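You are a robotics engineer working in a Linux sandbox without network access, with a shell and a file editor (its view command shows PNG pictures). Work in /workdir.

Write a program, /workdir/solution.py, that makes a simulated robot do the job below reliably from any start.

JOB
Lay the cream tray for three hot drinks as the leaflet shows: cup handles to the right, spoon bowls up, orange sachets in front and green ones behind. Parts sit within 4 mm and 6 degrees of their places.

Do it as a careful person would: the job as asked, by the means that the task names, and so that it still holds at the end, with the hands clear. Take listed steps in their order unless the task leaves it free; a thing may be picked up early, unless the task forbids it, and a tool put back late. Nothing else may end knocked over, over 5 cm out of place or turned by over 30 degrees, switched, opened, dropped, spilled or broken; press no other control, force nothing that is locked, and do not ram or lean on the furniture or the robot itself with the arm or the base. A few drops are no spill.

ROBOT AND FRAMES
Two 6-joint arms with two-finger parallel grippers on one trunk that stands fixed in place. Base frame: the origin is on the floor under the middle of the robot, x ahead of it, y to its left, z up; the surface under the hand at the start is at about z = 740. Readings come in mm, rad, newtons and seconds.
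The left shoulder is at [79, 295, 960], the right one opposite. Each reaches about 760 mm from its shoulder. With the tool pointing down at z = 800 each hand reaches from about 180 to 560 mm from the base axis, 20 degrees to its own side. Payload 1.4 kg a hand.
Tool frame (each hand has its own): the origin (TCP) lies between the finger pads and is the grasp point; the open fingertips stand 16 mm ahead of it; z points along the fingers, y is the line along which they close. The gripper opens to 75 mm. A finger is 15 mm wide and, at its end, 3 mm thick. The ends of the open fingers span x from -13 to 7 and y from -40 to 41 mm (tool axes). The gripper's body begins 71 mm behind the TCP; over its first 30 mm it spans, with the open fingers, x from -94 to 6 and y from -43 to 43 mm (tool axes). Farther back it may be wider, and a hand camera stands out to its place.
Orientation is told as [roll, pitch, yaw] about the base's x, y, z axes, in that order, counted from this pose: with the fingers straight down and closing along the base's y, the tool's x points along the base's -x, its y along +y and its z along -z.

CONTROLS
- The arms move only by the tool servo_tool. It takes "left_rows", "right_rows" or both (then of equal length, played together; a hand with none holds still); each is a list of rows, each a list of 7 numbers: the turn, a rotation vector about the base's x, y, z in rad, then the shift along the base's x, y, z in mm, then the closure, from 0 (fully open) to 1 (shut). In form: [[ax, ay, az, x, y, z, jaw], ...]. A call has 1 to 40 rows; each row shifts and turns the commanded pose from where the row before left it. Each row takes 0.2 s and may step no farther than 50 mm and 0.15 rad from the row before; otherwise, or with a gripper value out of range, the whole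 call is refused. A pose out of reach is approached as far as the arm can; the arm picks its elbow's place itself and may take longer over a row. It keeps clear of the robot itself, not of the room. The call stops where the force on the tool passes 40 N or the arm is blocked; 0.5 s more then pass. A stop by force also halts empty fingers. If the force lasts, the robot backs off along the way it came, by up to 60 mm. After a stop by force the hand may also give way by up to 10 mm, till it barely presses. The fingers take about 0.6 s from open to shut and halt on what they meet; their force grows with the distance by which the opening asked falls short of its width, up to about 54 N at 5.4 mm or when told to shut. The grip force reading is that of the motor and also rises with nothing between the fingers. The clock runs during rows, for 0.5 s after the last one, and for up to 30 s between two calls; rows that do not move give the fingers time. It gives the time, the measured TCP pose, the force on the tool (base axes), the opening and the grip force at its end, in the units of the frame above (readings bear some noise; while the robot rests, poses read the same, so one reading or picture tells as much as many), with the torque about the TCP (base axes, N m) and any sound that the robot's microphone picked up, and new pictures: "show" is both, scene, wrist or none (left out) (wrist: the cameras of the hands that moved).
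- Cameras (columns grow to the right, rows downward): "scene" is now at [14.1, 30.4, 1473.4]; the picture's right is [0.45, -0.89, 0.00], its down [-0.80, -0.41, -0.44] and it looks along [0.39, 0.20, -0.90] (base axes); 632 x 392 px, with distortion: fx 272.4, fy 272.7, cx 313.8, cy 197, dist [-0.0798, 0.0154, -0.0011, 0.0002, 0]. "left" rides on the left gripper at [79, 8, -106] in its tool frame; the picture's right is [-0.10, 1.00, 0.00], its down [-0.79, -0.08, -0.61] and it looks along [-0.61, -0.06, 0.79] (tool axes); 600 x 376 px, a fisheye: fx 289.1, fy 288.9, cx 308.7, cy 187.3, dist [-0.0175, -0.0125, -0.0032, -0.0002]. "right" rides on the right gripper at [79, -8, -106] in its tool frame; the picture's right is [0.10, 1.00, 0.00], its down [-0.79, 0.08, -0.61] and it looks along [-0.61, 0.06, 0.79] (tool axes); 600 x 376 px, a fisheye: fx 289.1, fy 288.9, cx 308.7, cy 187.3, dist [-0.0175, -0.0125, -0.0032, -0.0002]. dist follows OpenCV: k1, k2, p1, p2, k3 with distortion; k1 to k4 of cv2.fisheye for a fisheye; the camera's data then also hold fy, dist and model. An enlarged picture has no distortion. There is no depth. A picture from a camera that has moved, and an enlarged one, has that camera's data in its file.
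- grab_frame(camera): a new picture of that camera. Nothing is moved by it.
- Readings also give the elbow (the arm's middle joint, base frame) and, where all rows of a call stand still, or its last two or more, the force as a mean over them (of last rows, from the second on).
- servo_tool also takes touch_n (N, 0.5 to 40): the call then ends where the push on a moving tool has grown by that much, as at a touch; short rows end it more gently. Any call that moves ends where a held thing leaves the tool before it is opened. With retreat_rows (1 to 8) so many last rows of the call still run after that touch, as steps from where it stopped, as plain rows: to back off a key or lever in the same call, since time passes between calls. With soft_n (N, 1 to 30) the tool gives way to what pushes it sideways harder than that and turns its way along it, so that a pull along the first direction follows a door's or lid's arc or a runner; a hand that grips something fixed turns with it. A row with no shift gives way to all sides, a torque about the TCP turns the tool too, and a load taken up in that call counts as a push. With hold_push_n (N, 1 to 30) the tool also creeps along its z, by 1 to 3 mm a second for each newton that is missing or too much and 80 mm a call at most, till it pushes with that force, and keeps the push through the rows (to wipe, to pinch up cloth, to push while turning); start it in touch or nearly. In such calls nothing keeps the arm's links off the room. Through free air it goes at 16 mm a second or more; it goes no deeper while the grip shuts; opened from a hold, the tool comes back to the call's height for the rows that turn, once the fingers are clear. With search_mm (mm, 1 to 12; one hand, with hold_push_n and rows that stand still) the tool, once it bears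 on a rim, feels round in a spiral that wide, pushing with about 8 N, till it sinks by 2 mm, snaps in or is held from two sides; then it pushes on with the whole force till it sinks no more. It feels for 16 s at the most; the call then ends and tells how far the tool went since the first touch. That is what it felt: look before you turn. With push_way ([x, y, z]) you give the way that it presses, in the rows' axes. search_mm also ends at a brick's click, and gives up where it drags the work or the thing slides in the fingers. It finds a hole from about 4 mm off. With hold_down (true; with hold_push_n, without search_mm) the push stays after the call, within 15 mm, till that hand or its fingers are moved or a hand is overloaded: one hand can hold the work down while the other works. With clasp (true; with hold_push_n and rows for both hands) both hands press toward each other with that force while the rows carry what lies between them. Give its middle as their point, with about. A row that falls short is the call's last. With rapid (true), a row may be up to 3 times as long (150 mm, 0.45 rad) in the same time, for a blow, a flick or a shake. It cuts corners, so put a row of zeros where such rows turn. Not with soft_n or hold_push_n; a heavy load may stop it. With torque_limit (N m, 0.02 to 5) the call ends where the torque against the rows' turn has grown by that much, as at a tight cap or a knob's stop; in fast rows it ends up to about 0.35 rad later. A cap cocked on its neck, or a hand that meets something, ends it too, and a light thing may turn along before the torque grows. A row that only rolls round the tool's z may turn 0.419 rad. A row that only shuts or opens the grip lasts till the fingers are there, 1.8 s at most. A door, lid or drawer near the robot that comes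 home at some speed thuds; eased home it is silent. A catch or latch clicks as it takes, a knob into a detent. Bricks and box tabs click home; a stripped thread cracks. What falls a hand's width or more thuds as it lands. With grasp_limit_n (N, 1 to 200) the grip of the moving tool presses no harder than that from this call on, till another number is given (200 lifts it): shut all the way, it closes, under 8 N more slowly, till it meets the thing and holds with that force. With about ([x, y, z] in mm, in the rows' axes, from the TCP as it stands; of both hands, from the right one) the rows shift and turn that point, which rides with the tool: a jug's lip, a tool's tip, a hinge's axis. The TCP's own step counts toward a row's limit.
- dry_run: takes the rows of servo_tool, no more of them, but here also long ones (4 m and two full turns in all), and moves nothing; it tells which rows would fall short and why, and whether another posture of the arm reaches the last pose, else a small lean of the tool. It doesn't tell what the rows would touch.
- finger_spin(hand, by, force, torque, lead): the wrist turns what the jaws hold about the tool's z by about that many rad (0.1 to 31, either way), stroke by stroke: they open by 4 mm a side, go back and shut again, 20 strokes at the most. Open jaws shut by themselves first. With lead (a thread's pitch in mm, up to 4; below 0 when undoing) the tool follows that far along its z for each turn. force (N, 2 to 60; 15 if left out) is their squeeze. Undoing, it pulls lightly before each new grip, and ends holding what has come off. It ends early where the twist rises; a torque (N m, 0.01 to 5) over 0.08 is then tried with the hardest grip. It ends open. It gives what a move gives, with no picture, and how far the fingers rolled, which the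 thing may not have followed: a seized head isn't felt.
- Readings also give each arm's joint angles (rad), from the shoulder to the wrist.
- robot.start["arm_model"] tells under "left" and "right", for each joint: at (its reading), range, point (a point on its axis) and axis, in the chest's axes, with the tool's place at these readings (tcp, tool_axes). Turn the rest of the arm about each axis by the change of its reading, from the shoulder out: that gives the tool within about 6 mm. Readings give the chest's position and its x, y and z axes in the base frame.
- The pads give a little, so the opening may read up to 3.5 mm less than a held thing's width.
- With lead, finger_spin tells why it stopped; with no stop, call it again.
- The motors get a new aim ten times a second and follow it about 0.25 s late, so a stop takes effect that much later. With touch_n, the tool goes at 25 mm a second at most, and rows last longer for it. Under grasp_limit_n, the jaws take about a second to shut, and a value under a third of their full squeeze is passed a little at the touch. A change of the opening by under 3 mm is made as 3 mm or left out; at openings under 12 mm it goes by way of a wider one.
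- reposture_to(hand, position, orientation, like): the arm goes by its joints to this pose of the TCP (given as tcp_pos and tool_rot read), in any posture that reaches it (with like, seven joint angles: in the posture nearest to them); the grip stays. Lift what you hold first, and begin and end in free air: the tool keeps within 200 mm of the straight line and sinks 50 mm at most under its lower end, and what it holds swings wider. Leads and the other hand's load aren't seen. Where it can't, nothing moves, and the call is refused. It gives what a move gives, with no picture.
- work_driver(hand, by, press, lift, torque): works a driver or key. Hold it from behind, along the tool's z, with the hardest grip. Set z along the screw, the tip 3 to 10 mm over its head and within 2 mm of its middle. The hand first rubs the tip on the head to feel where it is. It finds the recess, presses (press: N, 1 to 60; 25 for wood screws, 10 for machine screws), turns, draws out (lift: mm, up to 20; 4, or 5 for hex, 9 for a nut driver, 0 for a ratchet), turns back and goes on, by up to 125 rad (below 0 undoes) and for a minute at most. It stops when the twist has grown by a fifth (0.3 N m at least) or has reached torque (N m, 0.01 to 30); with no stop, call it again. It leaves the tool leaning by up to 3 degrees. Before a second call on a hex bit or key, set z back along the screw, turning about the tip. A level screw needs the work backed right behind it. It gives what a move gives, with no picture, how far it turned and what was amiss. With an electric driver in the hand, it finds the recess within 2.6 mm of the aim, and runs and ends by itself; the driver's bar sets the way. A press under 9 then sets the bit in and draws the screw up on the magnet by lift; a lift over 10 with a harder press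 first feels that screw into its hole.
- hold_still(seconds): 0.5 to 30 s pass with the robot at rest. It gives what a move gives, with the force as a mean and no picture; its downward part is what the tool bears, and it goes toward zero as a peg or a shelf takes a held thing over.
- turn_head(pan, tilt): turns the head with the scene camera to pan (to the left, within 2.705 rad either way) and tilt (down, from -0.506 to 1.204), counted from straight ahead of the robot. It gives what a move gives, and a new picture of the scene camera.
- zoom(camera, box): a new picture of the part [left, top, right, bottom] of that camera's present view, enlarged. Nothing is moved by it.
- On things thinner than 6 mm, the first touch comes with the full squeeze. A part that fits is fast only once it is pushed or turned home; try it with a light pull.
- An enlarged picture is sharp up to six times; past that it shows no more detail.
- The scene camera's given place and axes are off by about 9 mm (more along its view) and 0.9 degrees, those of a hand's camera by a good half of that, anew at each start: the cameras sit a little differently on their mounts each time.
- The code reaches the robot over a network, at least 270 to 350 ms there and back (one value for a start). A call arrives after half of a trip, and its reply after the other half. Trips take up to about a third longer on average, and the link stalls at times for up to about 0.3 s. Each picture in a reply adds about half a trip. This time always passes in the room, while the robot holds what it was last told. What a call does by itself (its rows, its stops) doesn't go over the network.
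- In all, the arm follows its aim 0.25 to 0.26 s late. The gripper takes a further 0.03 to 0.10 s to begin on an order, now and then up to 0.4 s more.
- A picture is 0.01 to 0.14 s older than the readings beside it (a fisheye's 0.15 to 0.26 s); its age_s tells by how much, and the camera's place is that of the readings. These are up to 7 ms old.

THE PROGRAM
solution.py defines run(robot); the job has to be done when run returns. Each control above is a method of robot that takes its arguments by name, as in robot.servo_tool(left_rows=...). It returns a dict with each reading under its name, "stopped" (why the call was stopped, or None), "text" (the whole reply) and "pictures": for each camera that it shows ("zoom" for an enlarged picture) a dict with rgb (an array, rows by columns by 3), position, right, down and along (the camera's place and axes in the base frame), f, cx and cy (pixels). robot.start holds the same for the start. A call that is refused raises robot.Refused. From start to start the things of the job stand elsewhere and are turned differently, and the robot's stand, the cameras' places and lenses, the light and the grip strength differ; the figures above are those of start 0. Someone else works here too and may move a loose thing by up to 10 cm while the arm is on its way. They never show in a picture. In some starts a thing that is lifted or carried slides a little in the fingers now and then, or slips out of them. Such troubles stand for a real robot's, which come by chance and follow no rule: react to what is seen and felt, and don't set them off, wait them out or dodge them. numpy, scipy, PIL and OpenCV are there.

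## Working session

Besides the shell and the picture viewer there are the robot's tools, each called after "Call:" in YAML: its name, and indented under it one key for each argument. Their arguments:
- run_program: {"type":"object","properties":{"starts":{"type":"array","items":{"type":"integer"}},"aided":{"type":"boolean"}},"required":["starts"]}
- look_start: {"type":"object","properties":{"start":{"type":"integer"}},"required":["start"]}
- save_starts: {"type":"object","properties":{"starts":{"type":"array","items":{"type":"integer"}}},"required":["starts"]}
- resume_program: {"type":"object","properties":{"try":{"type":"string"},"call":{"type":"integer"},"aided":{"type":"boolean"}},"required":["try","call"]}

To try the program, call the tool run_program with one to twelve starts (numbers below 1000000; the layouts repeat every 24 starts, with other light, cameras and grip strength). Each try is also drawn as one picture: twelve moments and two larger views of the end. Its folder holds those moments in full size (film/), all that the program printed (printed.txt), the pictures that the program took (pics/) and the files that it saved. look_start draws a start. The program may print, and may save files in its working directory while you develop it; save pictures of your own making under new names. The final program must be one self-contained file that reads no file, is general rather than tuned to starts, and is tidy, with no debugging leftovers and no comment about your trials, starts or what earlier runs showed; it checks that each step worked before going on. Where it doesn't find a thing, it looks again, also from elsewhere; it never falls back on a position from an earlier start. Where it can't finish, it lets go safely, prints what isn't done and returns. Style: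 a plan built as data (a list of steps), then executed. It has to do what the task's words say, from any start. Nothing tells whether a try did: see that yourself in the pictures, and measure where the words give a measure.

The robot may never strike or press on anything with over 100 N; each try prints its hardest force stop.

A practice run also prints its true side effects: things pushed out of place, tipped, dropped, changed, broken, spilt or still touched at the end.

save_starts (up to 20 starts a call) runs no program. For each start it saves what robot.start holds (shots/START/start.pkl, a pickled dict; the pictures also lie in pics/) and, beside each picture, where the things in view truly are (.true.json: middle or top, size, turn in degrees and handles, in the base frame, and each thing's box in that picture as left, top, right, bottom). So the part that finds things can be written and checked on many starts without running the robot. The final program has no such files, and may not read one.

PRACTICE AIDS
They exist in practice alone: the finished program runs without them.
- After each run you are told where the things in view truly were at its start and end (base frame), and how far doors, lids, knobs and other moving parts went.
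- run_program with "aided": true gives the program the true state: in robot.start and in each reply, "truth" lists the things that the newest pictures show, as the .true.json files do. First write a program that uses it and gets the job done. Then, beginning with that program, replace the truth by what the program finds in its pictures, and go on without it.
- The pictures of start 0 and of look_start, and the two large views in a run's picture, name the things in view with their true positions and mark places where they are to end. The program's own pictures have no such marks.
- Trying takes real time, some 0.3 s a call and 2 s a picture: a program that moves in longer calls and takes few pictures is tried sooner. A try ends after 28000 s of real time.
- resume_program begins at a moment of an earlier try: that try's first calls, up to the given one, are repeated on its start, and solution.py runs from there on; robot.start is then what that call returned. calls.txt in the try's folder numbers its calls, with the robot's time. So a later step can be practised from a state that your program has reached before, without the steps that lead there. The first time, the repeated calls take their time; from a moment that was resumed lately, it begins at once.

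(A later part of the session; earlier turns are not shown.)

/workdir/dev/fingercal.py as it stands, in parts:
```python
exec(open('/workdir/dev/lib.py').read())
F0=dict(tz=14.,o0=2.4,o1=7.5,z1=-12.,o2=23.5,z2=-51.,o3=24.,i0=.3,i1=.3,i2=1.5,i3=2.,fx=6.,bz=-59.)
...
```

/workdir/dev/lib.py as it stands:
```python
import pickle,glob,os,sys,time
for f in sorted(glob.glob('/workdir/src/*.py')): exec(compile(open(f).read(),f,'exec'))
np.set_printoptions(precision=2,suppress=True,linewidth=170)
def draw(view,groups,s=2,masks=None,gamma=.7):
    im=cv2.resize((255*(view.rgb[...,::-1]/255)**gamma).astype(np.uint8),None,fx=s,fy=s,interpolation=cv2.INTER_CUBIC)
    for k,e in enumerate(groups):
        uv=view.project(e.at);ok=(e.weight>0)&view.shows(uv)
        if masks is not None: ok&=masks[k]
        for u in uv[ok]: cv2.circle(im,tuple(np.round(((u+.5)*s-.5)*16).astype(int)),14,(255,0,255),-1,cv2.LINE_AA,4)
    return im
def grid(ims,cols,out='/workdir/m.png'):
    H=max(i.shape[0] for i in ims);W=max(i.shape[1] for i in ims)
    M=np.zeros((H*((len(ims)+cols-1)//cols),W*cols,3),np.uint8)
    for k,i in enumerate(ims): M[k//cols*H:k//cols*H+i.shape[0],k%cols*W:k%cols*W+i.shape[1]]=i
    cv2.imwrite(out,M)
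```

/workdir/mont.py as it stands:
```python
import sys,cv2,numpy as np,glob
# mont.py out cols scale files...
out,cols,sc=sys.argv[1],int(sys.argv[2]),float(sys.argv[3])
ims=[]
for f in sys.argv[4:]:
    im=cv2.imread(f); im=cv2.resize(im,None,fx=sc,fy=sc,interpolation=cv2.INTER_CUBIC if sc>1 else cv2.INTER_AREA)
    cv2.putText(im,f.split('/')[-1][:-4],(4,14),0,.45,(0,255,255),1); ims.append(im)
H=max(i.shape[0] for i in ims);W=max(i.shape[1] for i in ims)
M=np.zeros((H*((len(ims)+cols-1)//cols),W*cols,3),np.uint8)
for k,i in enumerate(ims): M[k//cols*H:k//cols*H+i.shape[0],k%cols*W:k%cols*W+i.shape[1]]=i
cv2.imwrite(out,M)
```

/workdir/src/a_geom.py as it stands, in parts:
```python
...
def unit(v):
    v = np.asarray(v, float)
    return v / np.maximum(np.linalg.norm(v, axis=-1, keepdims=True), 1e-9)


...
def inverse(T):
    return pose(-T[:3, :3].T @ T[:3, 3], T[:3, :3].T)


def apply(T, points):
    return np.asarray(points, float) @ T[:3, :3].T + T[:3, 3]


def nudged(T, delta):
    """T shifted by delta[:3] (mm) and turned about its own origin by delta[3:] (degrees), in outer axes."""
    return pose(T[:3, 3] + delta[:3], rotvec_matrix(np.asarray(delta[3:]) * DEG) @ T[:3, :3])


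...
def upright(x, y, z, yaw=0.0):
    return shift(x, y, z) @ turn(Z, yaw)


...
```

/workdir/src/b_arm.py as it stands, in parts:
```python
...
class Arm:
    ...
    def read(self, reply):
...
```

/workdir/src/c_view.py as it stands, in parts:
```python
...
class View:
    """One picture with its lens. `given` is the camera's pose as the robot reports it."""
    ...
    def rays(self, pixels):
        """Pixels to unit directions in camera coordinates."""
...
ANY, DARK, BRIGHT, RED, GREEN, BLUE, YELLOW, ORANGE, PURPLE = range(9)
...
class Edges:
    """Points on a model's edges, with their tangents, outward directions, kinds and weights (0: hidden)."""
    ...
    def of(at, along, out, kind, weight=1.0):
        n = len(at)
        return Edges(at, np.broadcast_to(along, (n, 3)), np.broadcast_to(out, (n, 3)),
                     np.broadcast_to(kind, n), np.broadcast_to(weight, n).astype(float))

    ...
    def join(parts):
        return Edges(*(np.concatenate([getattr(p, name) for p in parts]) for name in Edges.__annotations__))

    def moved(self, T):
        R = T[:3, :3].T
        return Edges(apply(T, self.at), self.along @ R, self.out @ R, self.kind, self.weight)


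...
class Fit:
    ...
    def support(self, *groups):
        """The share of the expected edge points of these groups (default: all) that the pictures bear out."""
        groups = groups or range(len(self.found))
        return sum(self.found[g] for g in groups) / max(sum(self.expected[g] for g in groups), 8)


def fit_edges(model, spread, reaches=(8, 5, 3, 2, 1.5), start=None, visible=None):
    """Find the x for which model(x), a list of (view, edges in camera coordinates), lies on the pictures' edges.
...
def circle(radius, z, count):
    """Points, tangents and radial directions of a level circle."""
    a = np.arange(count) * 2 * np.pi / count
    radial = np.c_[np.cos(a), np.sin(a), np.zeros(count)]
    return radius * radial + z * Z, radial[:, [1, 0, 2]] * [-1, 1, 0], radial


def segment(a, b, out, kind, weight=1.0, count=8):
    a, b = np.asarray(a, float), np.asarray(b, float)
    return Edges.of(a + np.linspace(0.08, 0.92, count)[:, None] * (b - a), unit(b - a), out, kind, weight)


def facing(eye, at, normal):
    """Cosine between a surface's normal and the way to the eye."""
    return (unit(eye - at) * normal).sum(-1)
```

View /workdir/runs/008_start1/film.png

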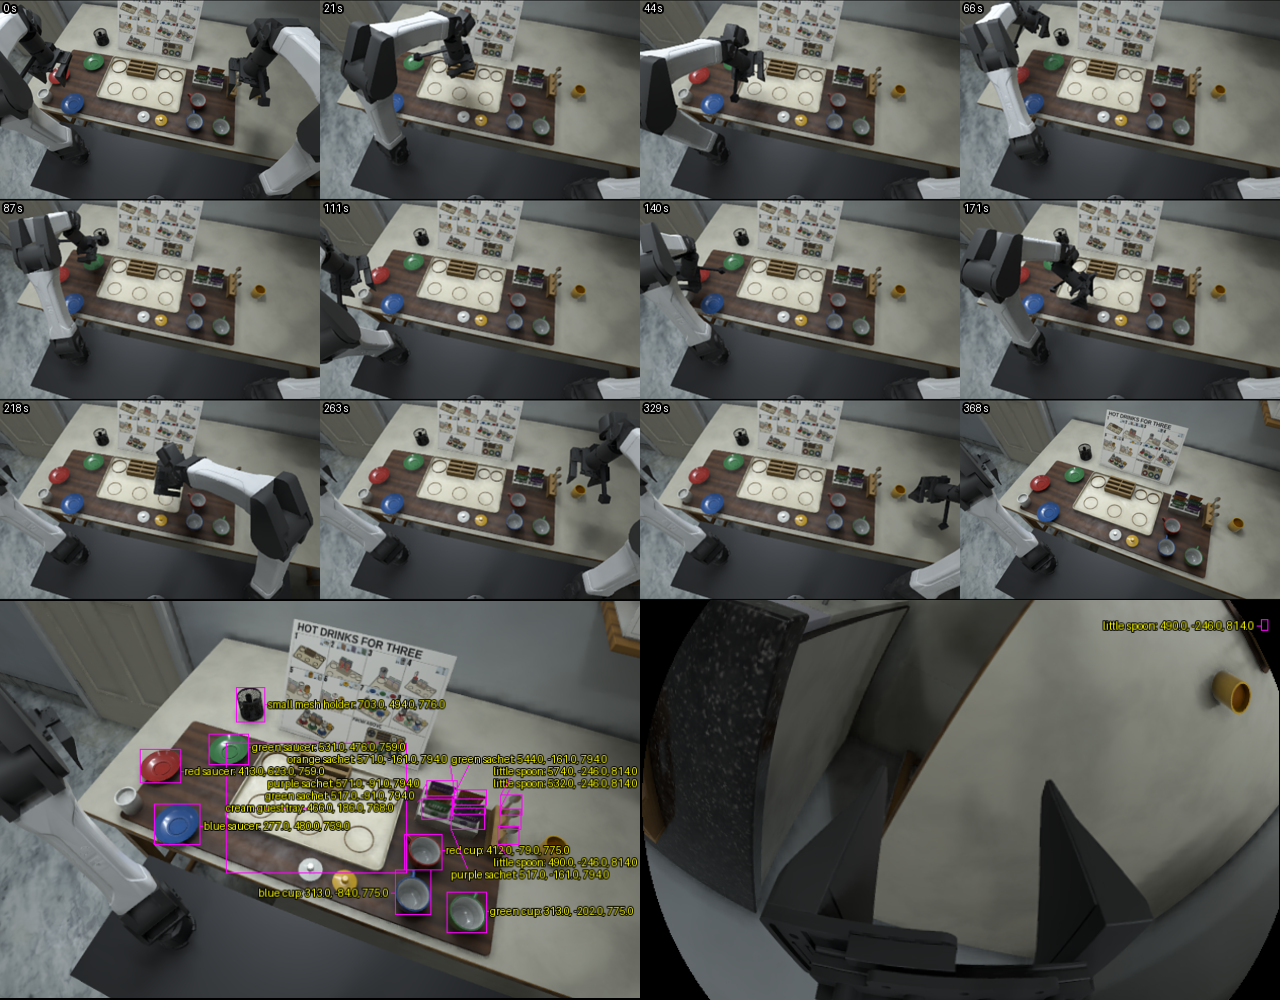

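View /tmp/g_gsaucer.png

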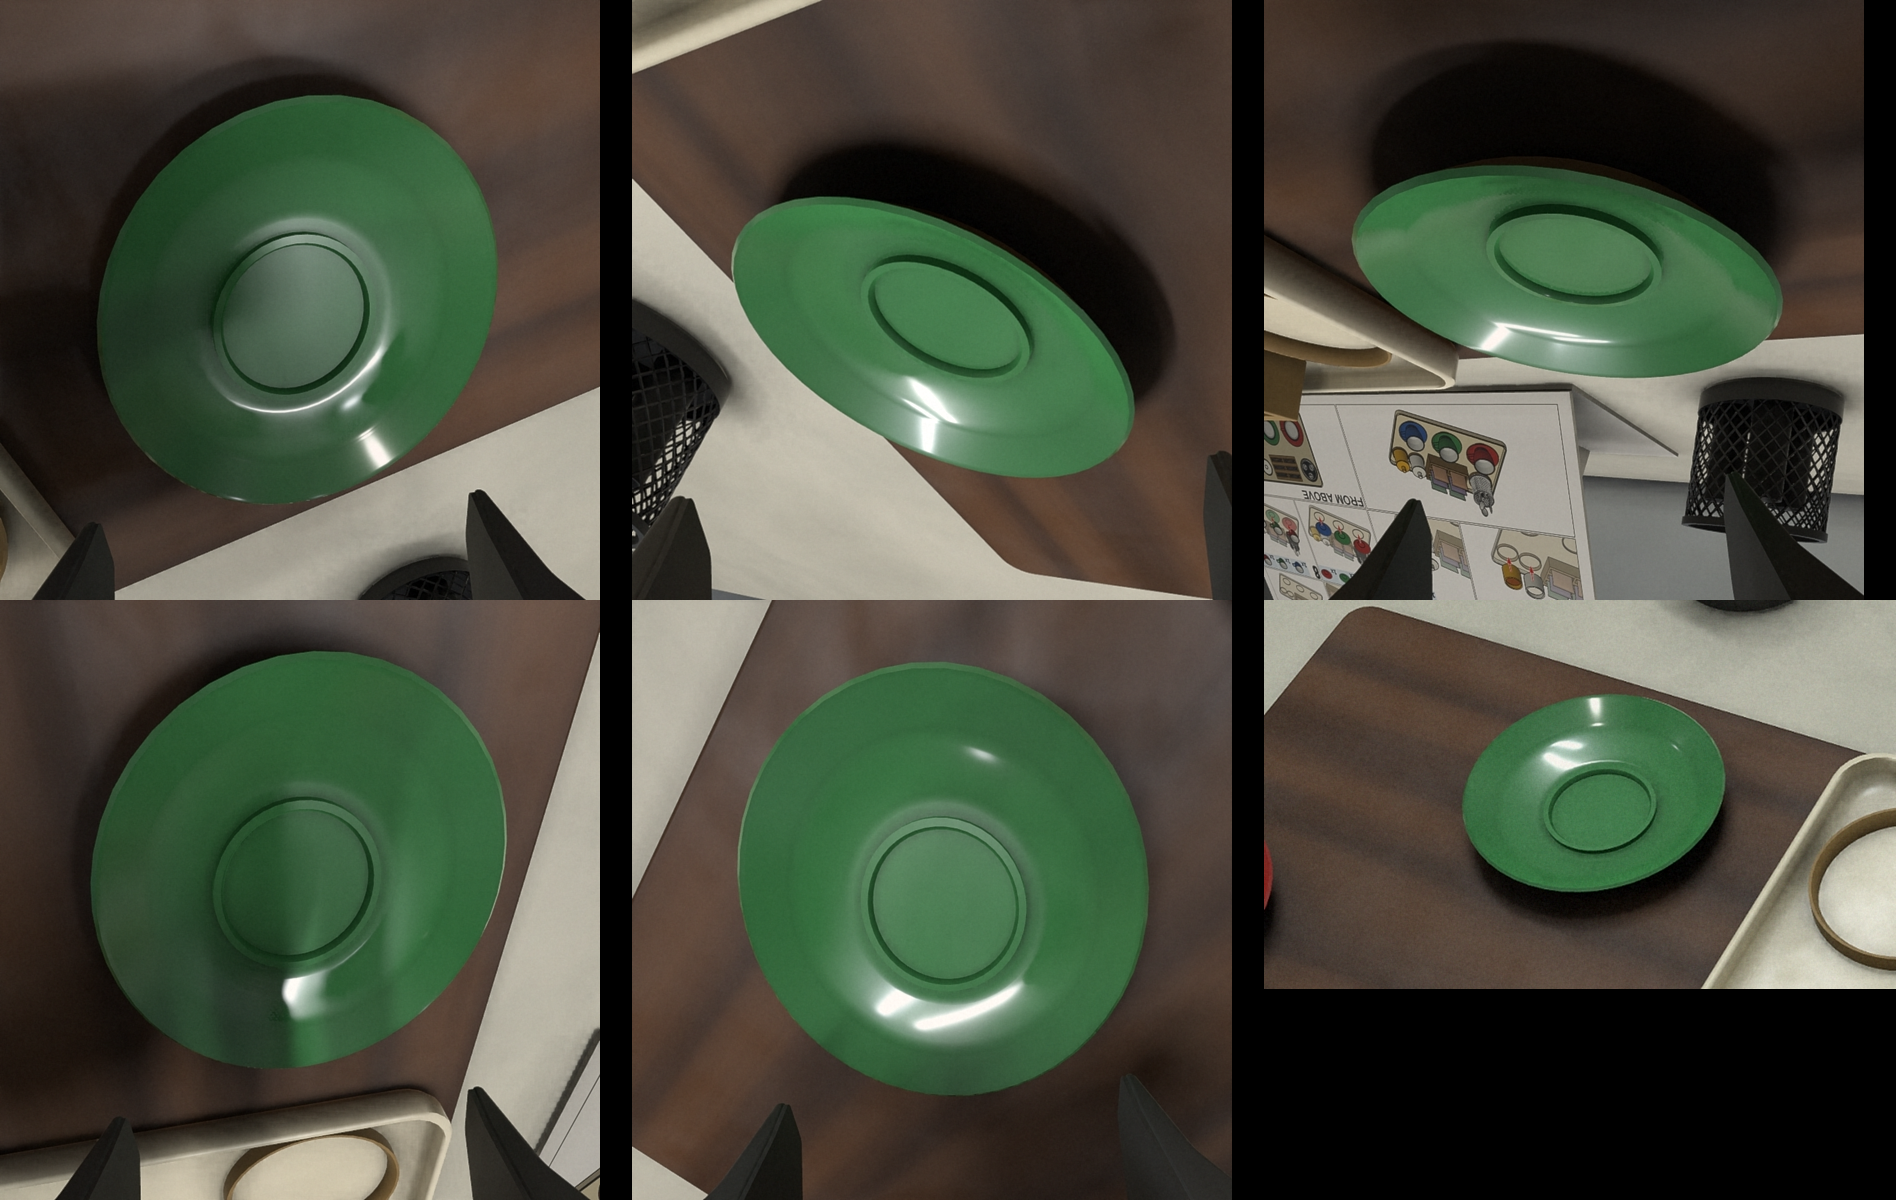

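View /tmp/g_spoon.png

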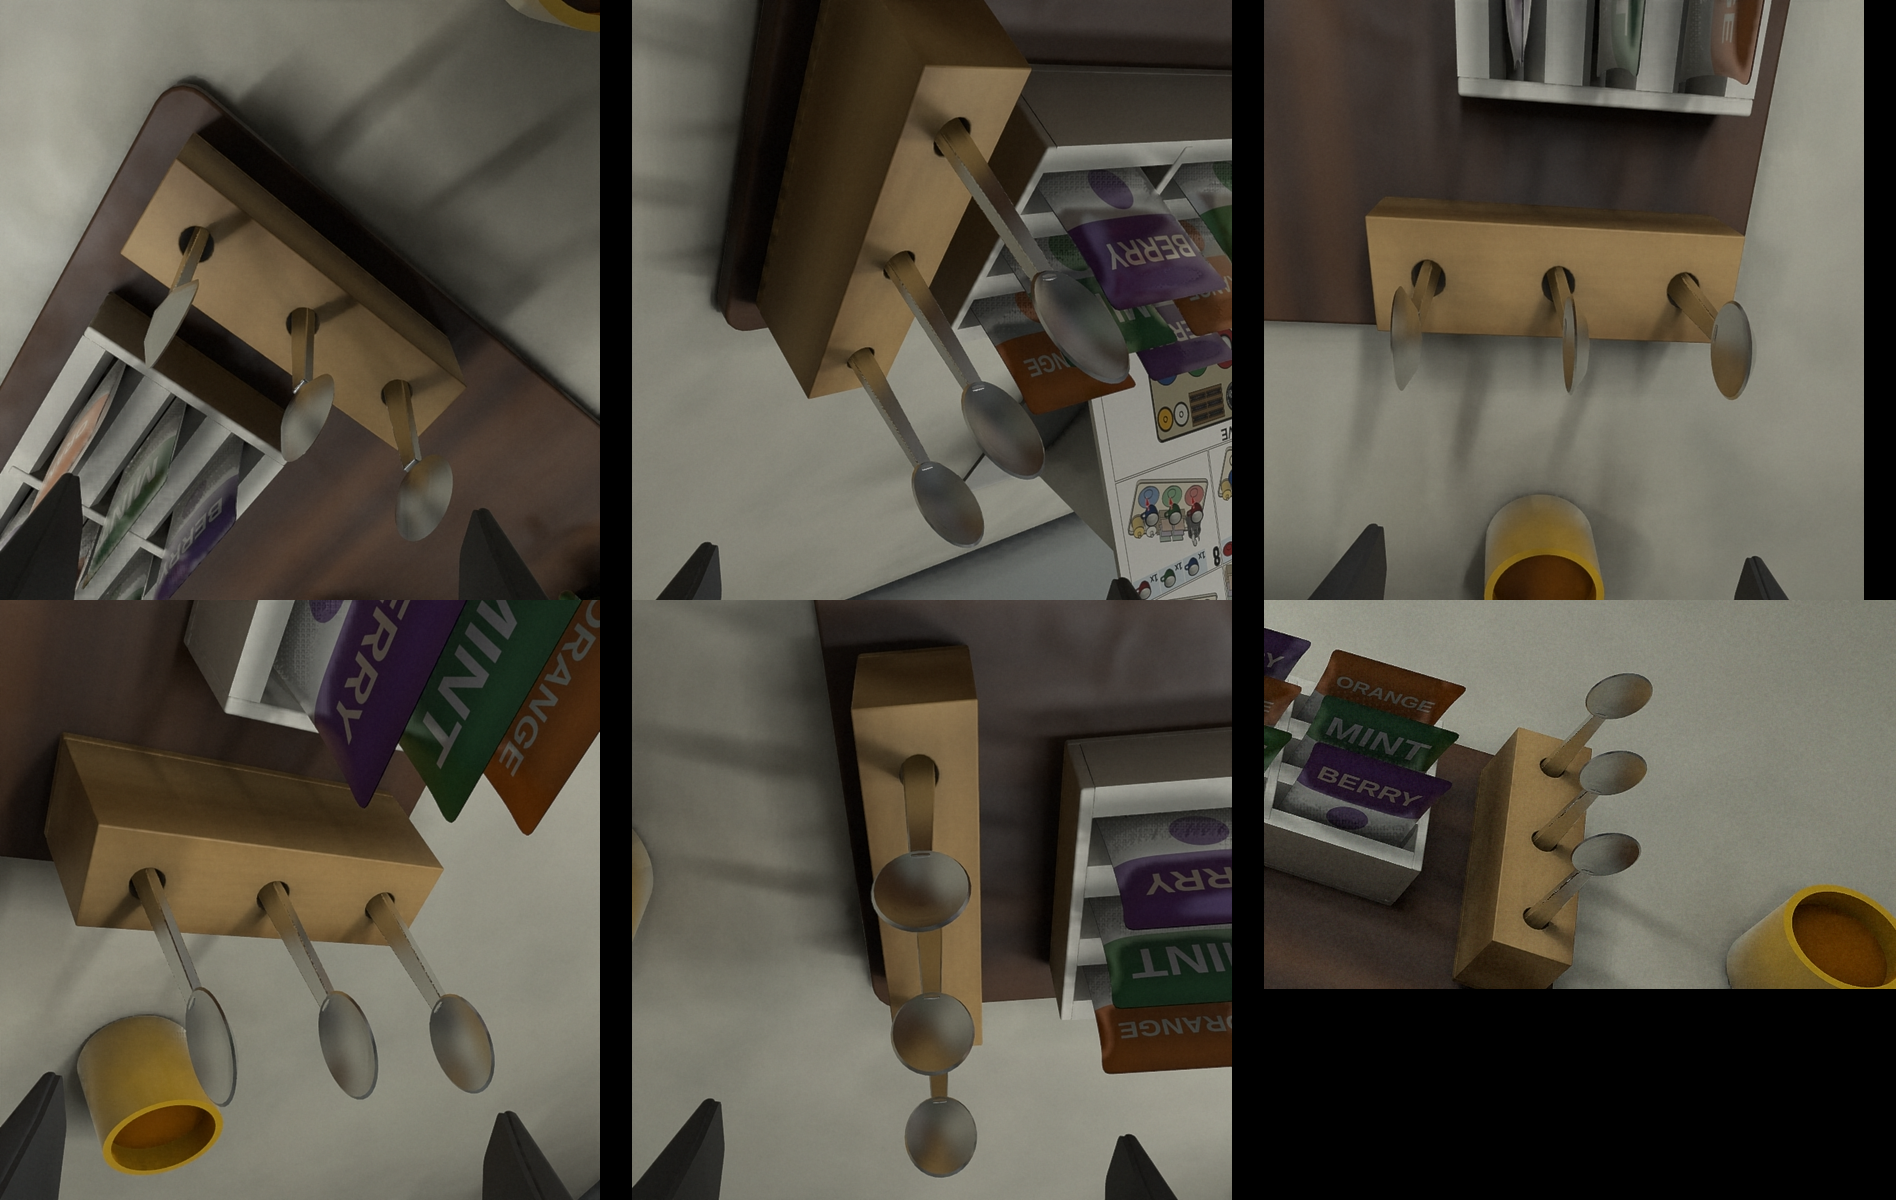

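View /tmp/g_holder.png

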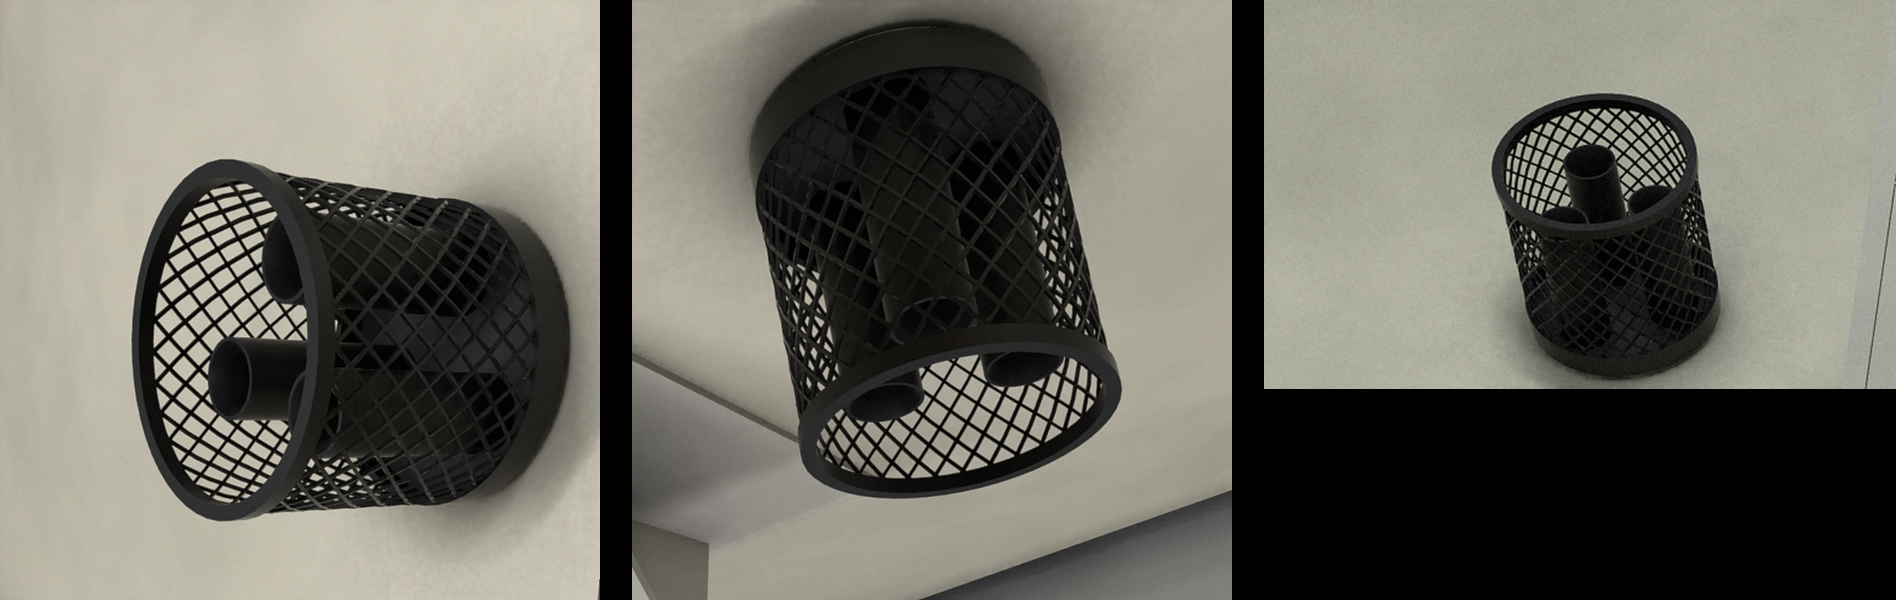

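```bash
cd /workdir && python mont.py m0.png 1 0.8 /tmp/g_wpot.png /tmp/g_lid.png && python mont.py m1.png 1 0.8 /tmp/g_box.png /tmp/g_gcup.png && python mont.py m2.png 1 0.7 /tmp/g_ypot.png
```

```text
(no output)
```

View /workdir/m0.png

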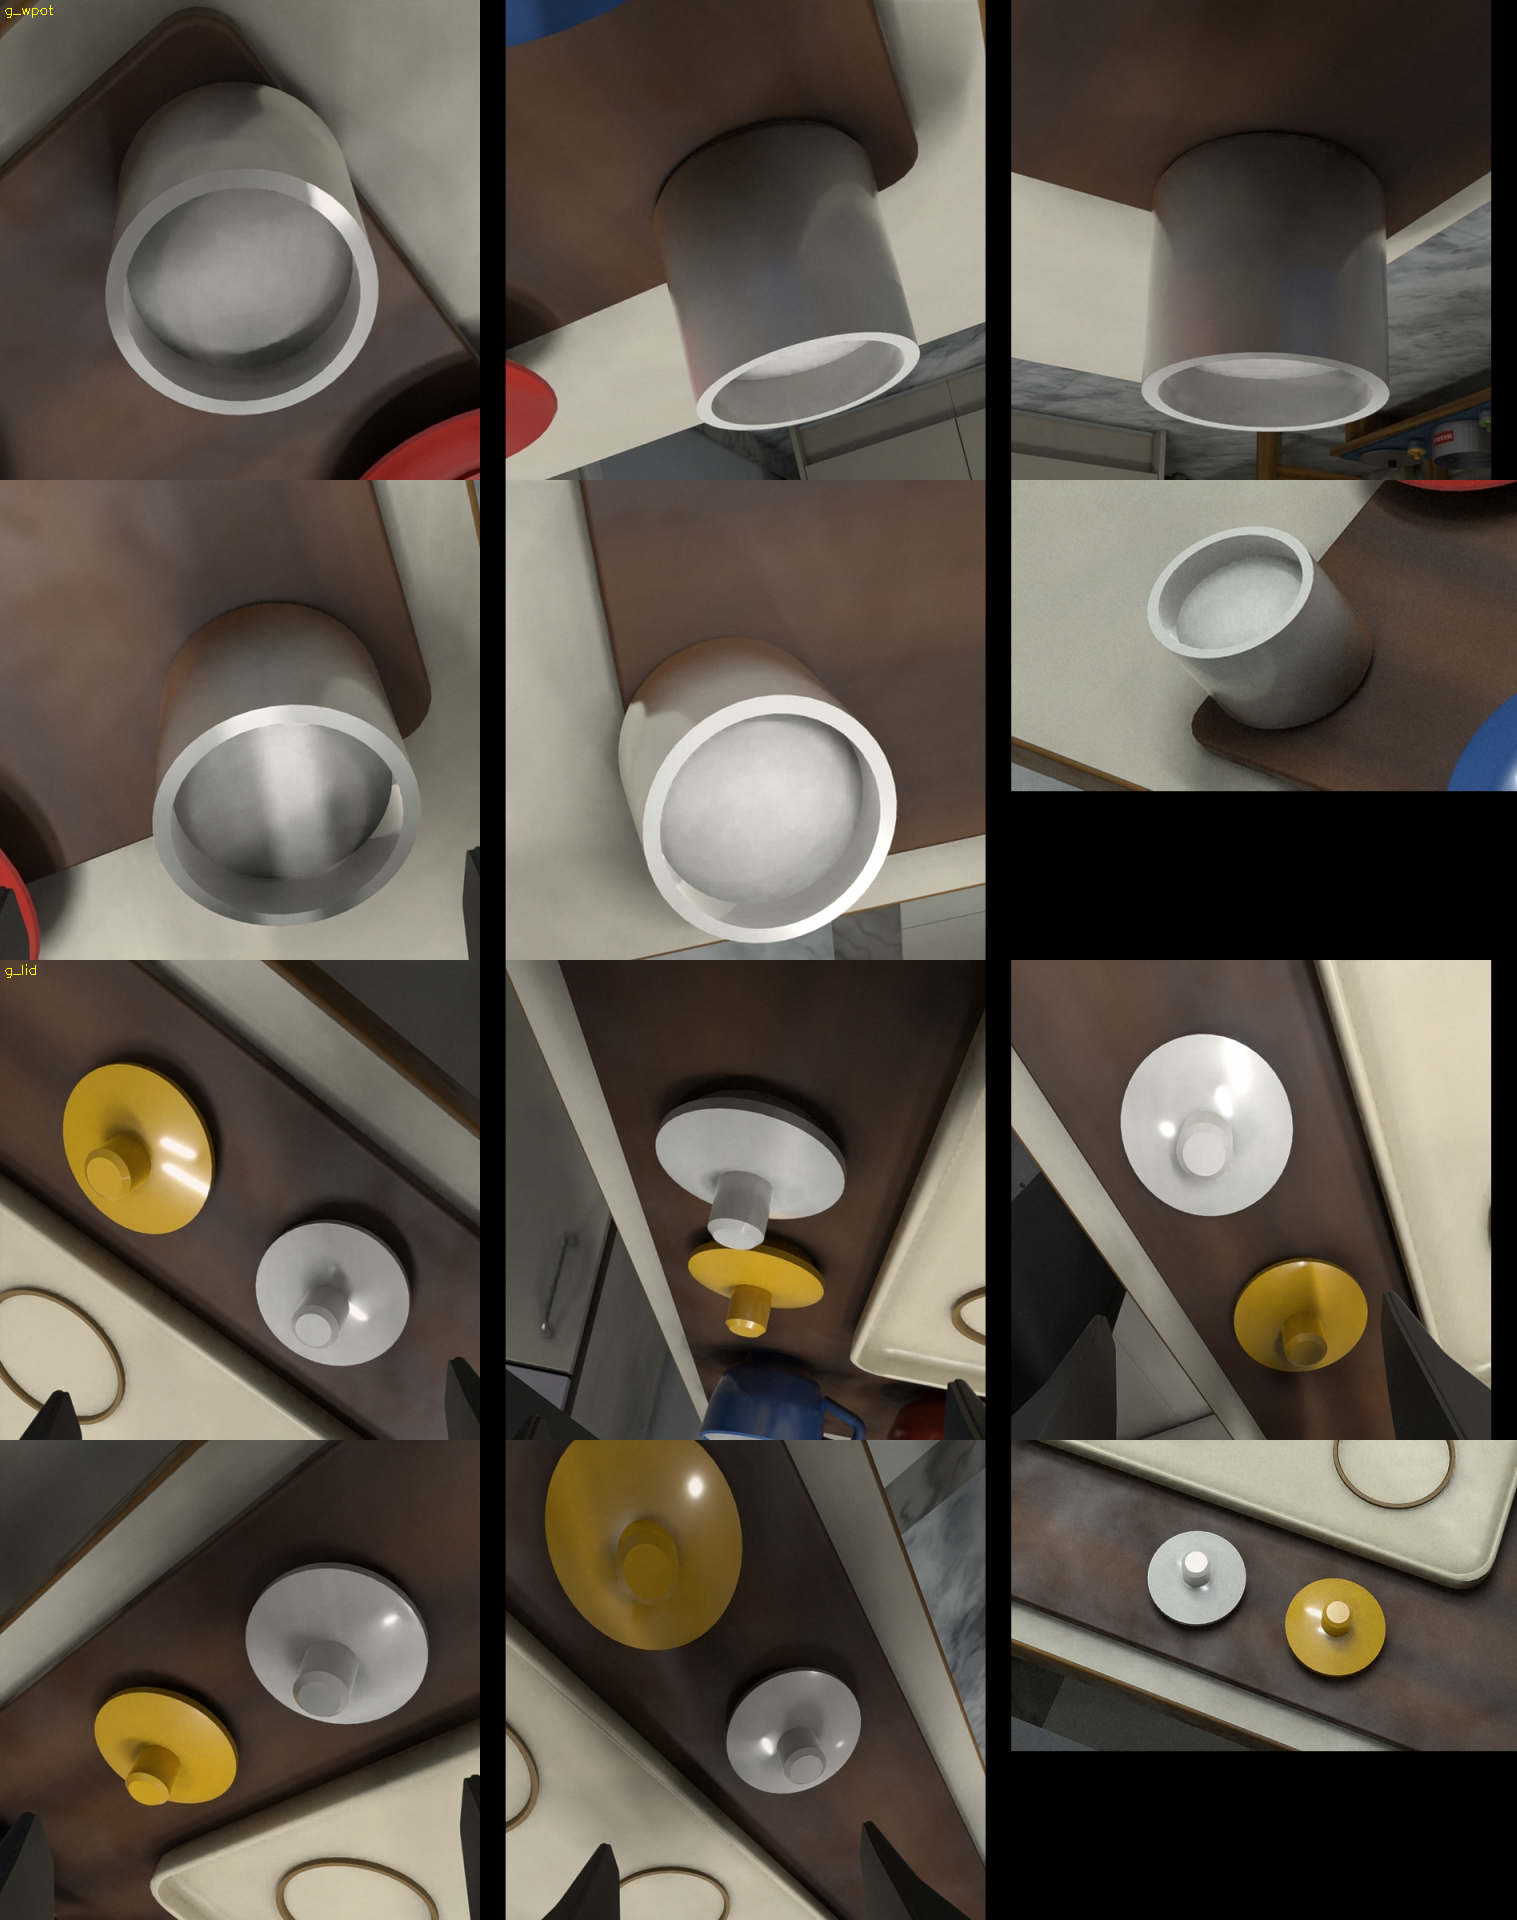

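View /workdir/m1.png

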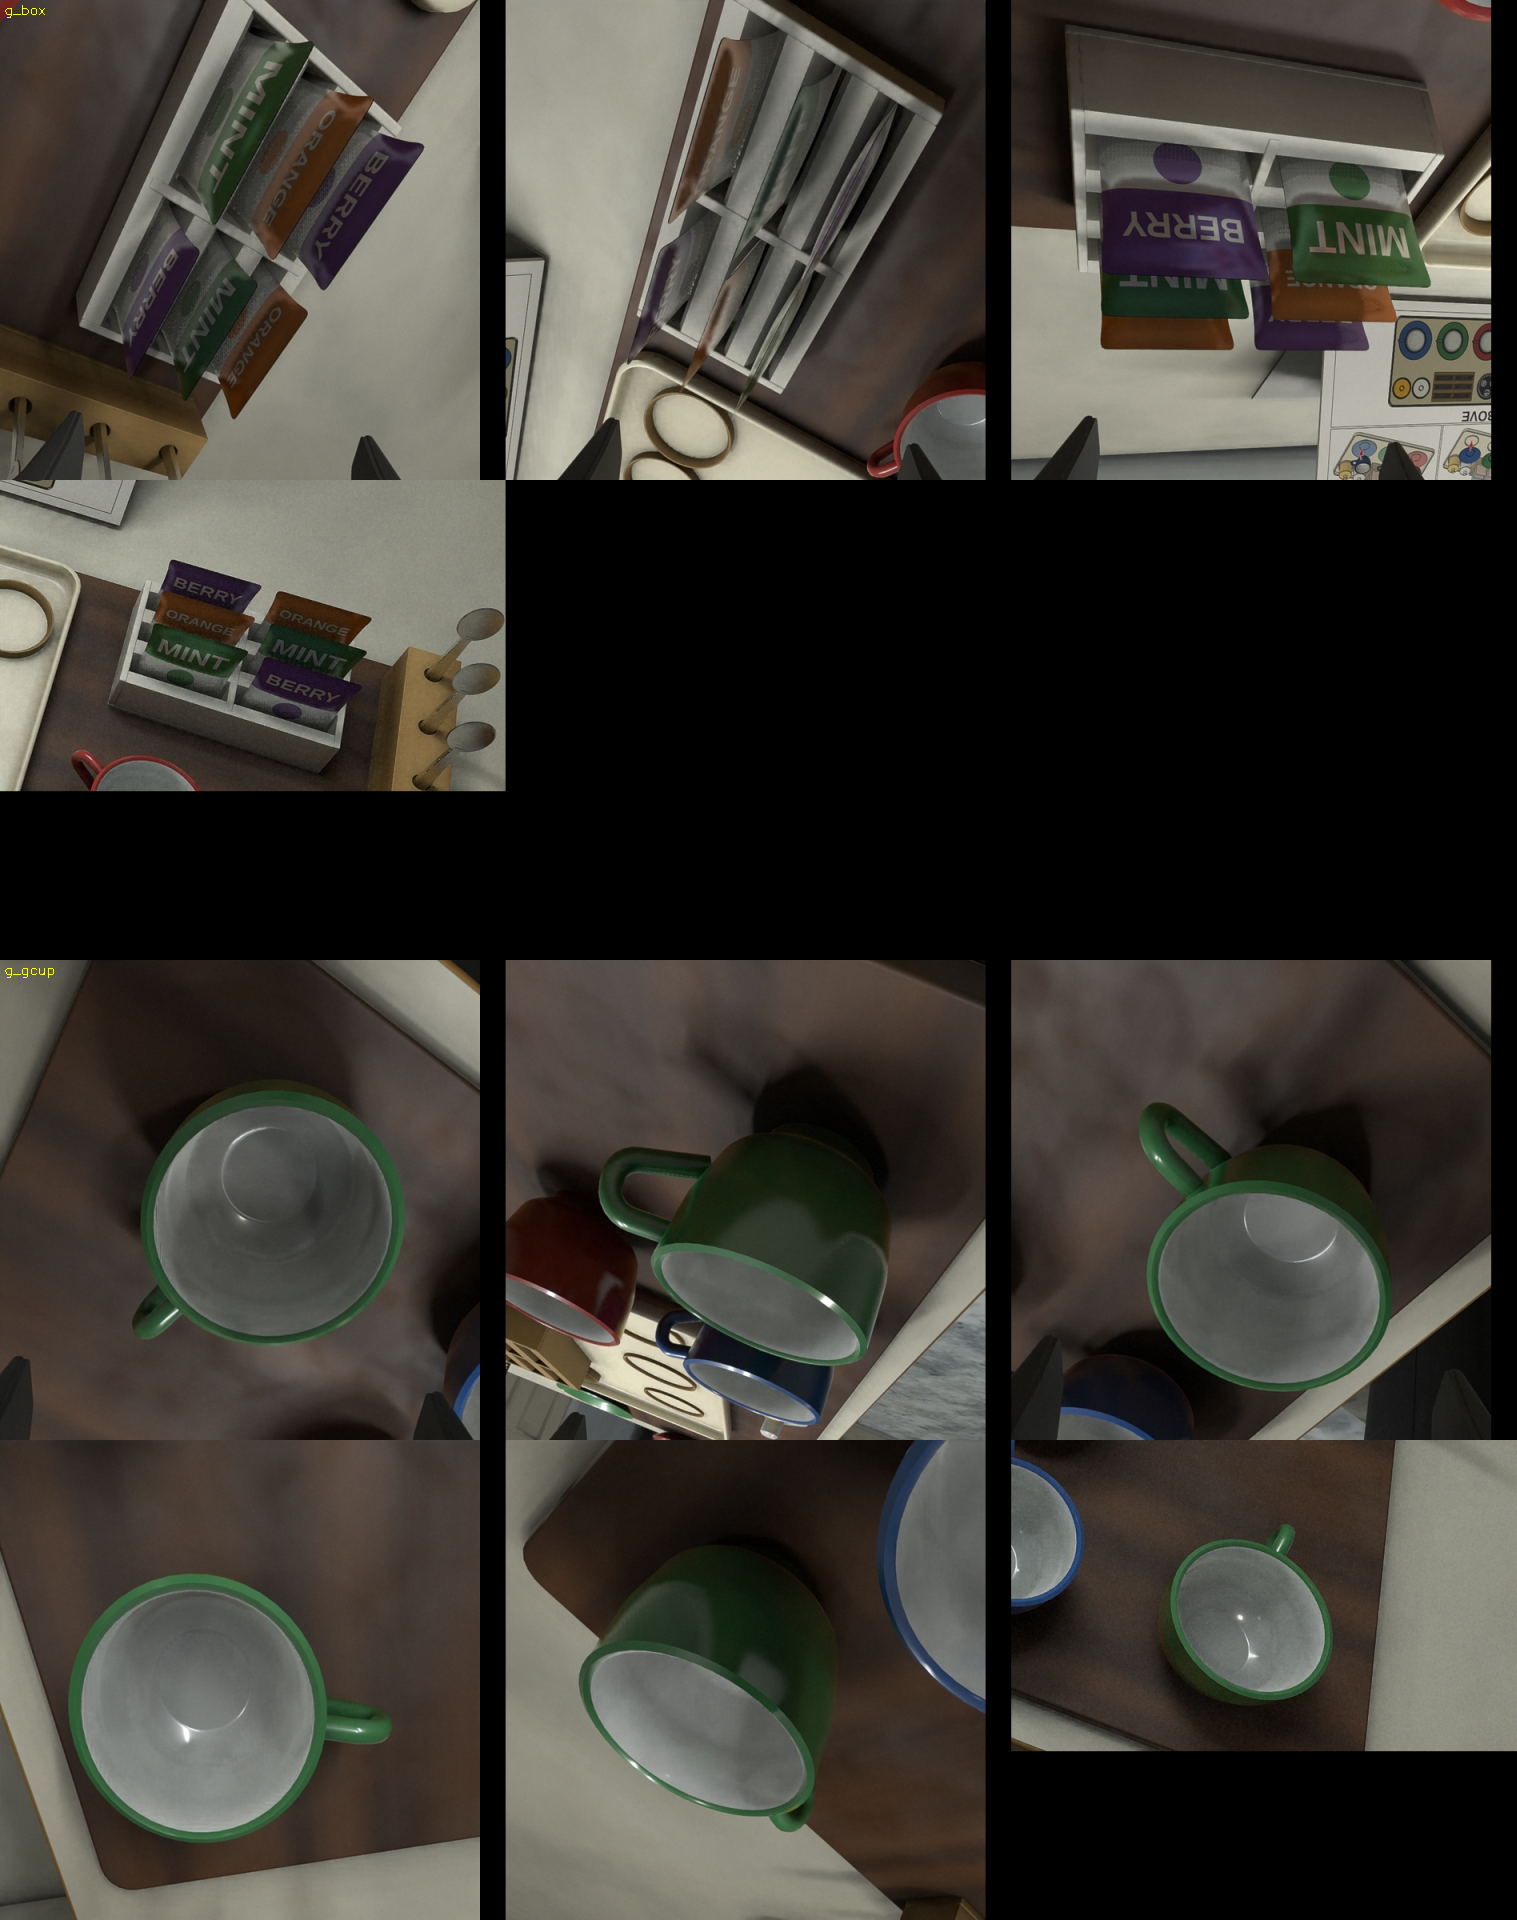

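```bash
cd /workdir && cat > dev/shape.py <<'E'
exec(open('dev/lib.py').read())
LOG=pickle.load(open('runs/008_start1/log.pkl','rb'))
def ring(r,z,way,kind=ANY,n=48,w=1.0):
    at,al,ra=circle(r,z,n);return Edges.of(at,al,way*ra,kind,w)
def near(E,eye,way=1):
    E.weight=E.weight*(way*facing(eye,E.at,unit(E.at*[1,1,0]))>0.05);return E
def sides(r0,z0,r1,z1,eye,kind=ANY,n=10):
    out=[]
    d=np.hypot(*eye[:2]);a0=np.arctan2(eye[1],eye[0]);k=(r1-r0)/(z1-z0)
    c=np.clip((r0+k*(eye[2]-z0))/d,-1,1)
    for s in(1,-1):
        a=a0+s*np.arccos(c);u=np.array([np.cos(a),np.sin(a),0])
        out.append(segment(u*r0+z0*Z,u*r1+z1*Z,u,kind,float(abs(c)<1),n))
    return Edges.join(out)
def multifit(name,params,edges,reaches=(14,10,6,4,3,2,1.5),skip=(),s=1,cols=3,camsd=(.8,.15)):
    Ls=[l for i,l in enumerate([l for l in LOG if l['name']==name]) if i not in skip];Vs=[View(l['zoom']) for l in Ls]
    names=list(params);p0=np.array([params[k][0] for k in names],float);sd=np.r_[[params[k][1] for k in names],np.tile([camsd[0]]*3+[camsd[1]]*3,len(Ls))]
    def model(x):
        p=dict(zip(names,p0+x[:len(p0)]));T=upright(p['x'],p['y'],p['z'],p.get('yaw',0));out=[]
        for i,(l,v) in enumerate(zip(Ls,Vs)):
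            C=nudged(l['cam'],x[len(p0)+6*i:][:6]);out.append((v,edges(p,apply(inverse(T),l['cam'][:3,3])).moved(inverse(C)@T)))
        return out
    x=np.zeros(len(sd))
    if reaches:
        f=fit_edges(model,sd,reaches);x=f.x
        print({k:(round(a,2),round(b,2)) for k,a,b in zip(names,(p0+f.x[:len(p0)]).tolist(),np.sqrt(np.diag(f.covariance)).tolist())},[round(f.support(i),2) for i in range(len(Ls))]);print(f.x[len(p0):].reshape(-1,6))
    grid([draw(v,[e],s) for v,e in model(x)],cols)
    return x
E
cat > dev/t.py <<'E'
exec(open('dev/shape.py').read())
def e(p,eye): return Edges.join([ring(p['r'],p['h'],1),ring(p['ri'],p['h'],-1),near(ring(p['rb'],p['zb'],1),eye),sides(p['rb'],3,p['r'],p['h']-1,eye)])
# initial place by triangulating rim centres
def tri(name,px):
    Ls=[l for l in LOG if l['name']==name];A=np.zeros((3,3));b=np.zeros(3)
    for l,u in zip(Ls,px):
        if u is None: continue
        d=l['cam'][:3,:3]@View(l['zoom']).rays(u);M=np.eye(3)-np.outer(d,d);A+=M;b+=M@l['cam'][:3,3]
    return np.linalg.solve(A,b)
P=tri('wpot',[(302,365),(378,478),(318,490),(358,420),(331,424)]);print(P)
multifit('wpot',dict(x=(P[0],3),y=(P[1],3),z=(749,.01),r=(27,2),ri=(23.5,2),h=(P[2]-749,3),rb=(27,2),zb=(0,1)),e)
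E
python dev/t.py
```

```text
[283.16 623.07 799.74]
{'x': (283.58, 0.4), 'y': (623.52, 0.44), 'z': (749.0, 0.01), 'r': (27.15, 0.07), 'ri': (23.55, 0.06), 'h': (51.33, 0.45), 'rb': (26.98, 0.1), 'zb': (2.52, 0.54)} [np.float64(0.96), np.float64(0.85), np.float64(0.93), np.float64(0.87), np.float64(0.93)]
[[-0.51  0.32 -0.3  -0.    0.05 -0.  ]
 [-0.16 -0.44 -0.04 -0.11 -0.16  0.01]
 [ 0.04 -0.43  0.11 -0.08 -0.15  0.02]
 [ 0.02 -0.54 -0.59 -0.15 -0.07 -0.01]
 [ 0.57  1.04 -0.82  0.13 -0.13 -0.05]]
```

```bash
cd /workdir && cat >> dev/shape.py <<'E'
def tri(name,px):
    Ls=[l for l in LOG if l['name']==name];A=np.zeros((3,3));b=np.zeros(3)
    for l,u in zip(Ls,px):
        if u is None: continue
        d=l['cam'][:3,:3]@View(l['zoom']).rays(u);M=np.eye(3)-np.outer(d,d);A+=M;b+=M@l['cam'][:3,3]
    return np.linalg.solve(A,b)
E
cat > dev/t.py <<'E'
exec(open('dev/shape.py').read())
import shutil
def e(p,eye):
    top=ring(p['r'],p['h'],1,GREEN);low=ring(p['r2'],p['h2'],1,GREEN)
    f=facing(eye,top.at,unit(top.at*[1,1,0]));top.weight=top.weight*(f<0);low.weight=low.weight*(f>0.2)
    return Edges.join([top,low,ring(p['wo'],p['wh'],1),ring(p['wi'],p['wh'],-1,n=48),near(ring(p['wi'],p['wf'],-1),eye,-1)])
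multifit('gsaucer',dict(x=(531,1),y=(476,1),z=(749,.01),r=(55,1),h=(20,1),r2=(55,1),h2=(18,1),wo=(23,1),wi=(20.8,1),wh=(9,1),wf=(6,1)),e,reaches=(6,4,3,2,1.5));shutil.copy('m.png','/tmp/a.png')
def e(p,eye):
    t=np.linspace(-np.pi/2,np.pi/2,12)
    return Edges.join([ring(p['r'],p['h'],1),ring(p['ri'],p['h'],-1),sides(p['r1'],25,p['r'],p['h']-2,eye),sides(p['r2'],15,p['r1'],25,eye,n=3),sides(p['r3'],8,p['r2'],15,eye,n=3),near(ring(p['rf'],0,1,w=.01),eye)])
P=tri('gcup',[(341,322),(320,430),(323,408),(247,335),(240,360)]);print(P)
multifit('gcup',dict(x=(P[0],2),y=(P[1],2),z=(749,.01),r=(36,1),ri=(33,1),h=(53,1),r1=(35,1),r2=(32,2),r3=(26,2),rf=(19,.1)),e);shutil.copy('m.png','/tmp/b.png')
E
python dev/t.py; python mont.py m.png 1 0.75 /tmp/a.png /tmp/b.png
```

```text
{'x': (530.62, 0.43), 'y': (476.54, 0.38), 'z': (749.0, 0.01), 'r': (54.31, 0.18), 'h': (20.47, 0.41), 'r2': (54.14, 0.23), 'h2': (18.44, 0.44), 'wo': (22.91, 0.08), 'wi': (20.96, 0.08), 'wh': (7.41, 0.4), 'wf': (5.85, 0.42)} [np.float64(0.67), np.float64(0.62), np.float64(0.67), np.float64(0.66), np.float64(0.7)]
[[ 0.28  0.15 -0.19  0.   -0.01  0.  ]
 [-0.17 -0.36  0.1  -0.01 -0.04 -0.02]
 [-0.02 -0.53  0.33 -0.07 -0.04 -0.04]
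 [-0.09  0.03  0.42 -0.02  0.01 -0.  ]
 [ 0.25  0.37 -0.12  0.03 -0.02 -0.01]]
[ 300.53 -198.52  797.56]
{'x': (301.07, 0.42), 'y': (-198.74, 0.4), 'z': (749.0, 0.01), 'r': (36.08, 0.08), 'ri': (32.56, 0.07), 'h': (52.66, 0.42), 'r1': (33.43, 0.15), 'r2': (29.8, 0.33), 'r3': (25.34, 0.47), 'rf': (19.0, 0.1)} [np.float64(0.86), np.float64(0.7), np.float64(0.84), np.float64(0.73), np.float64(0.76)]
[[-0.35 -0.14  0.18  0.01  0.02  0.  ]
 [-0.32  0.21  0.12  0.03  0.03  0.04]
 [ 0.24 -0.16  0.27 -0.01  0.01 -0.01]
 [ 0.09 -0.21 -0.12 -0.01 -0.01  0.01]
 [ 0.25  0.32 -0.45  0.09 -0.05  0.04]]
```

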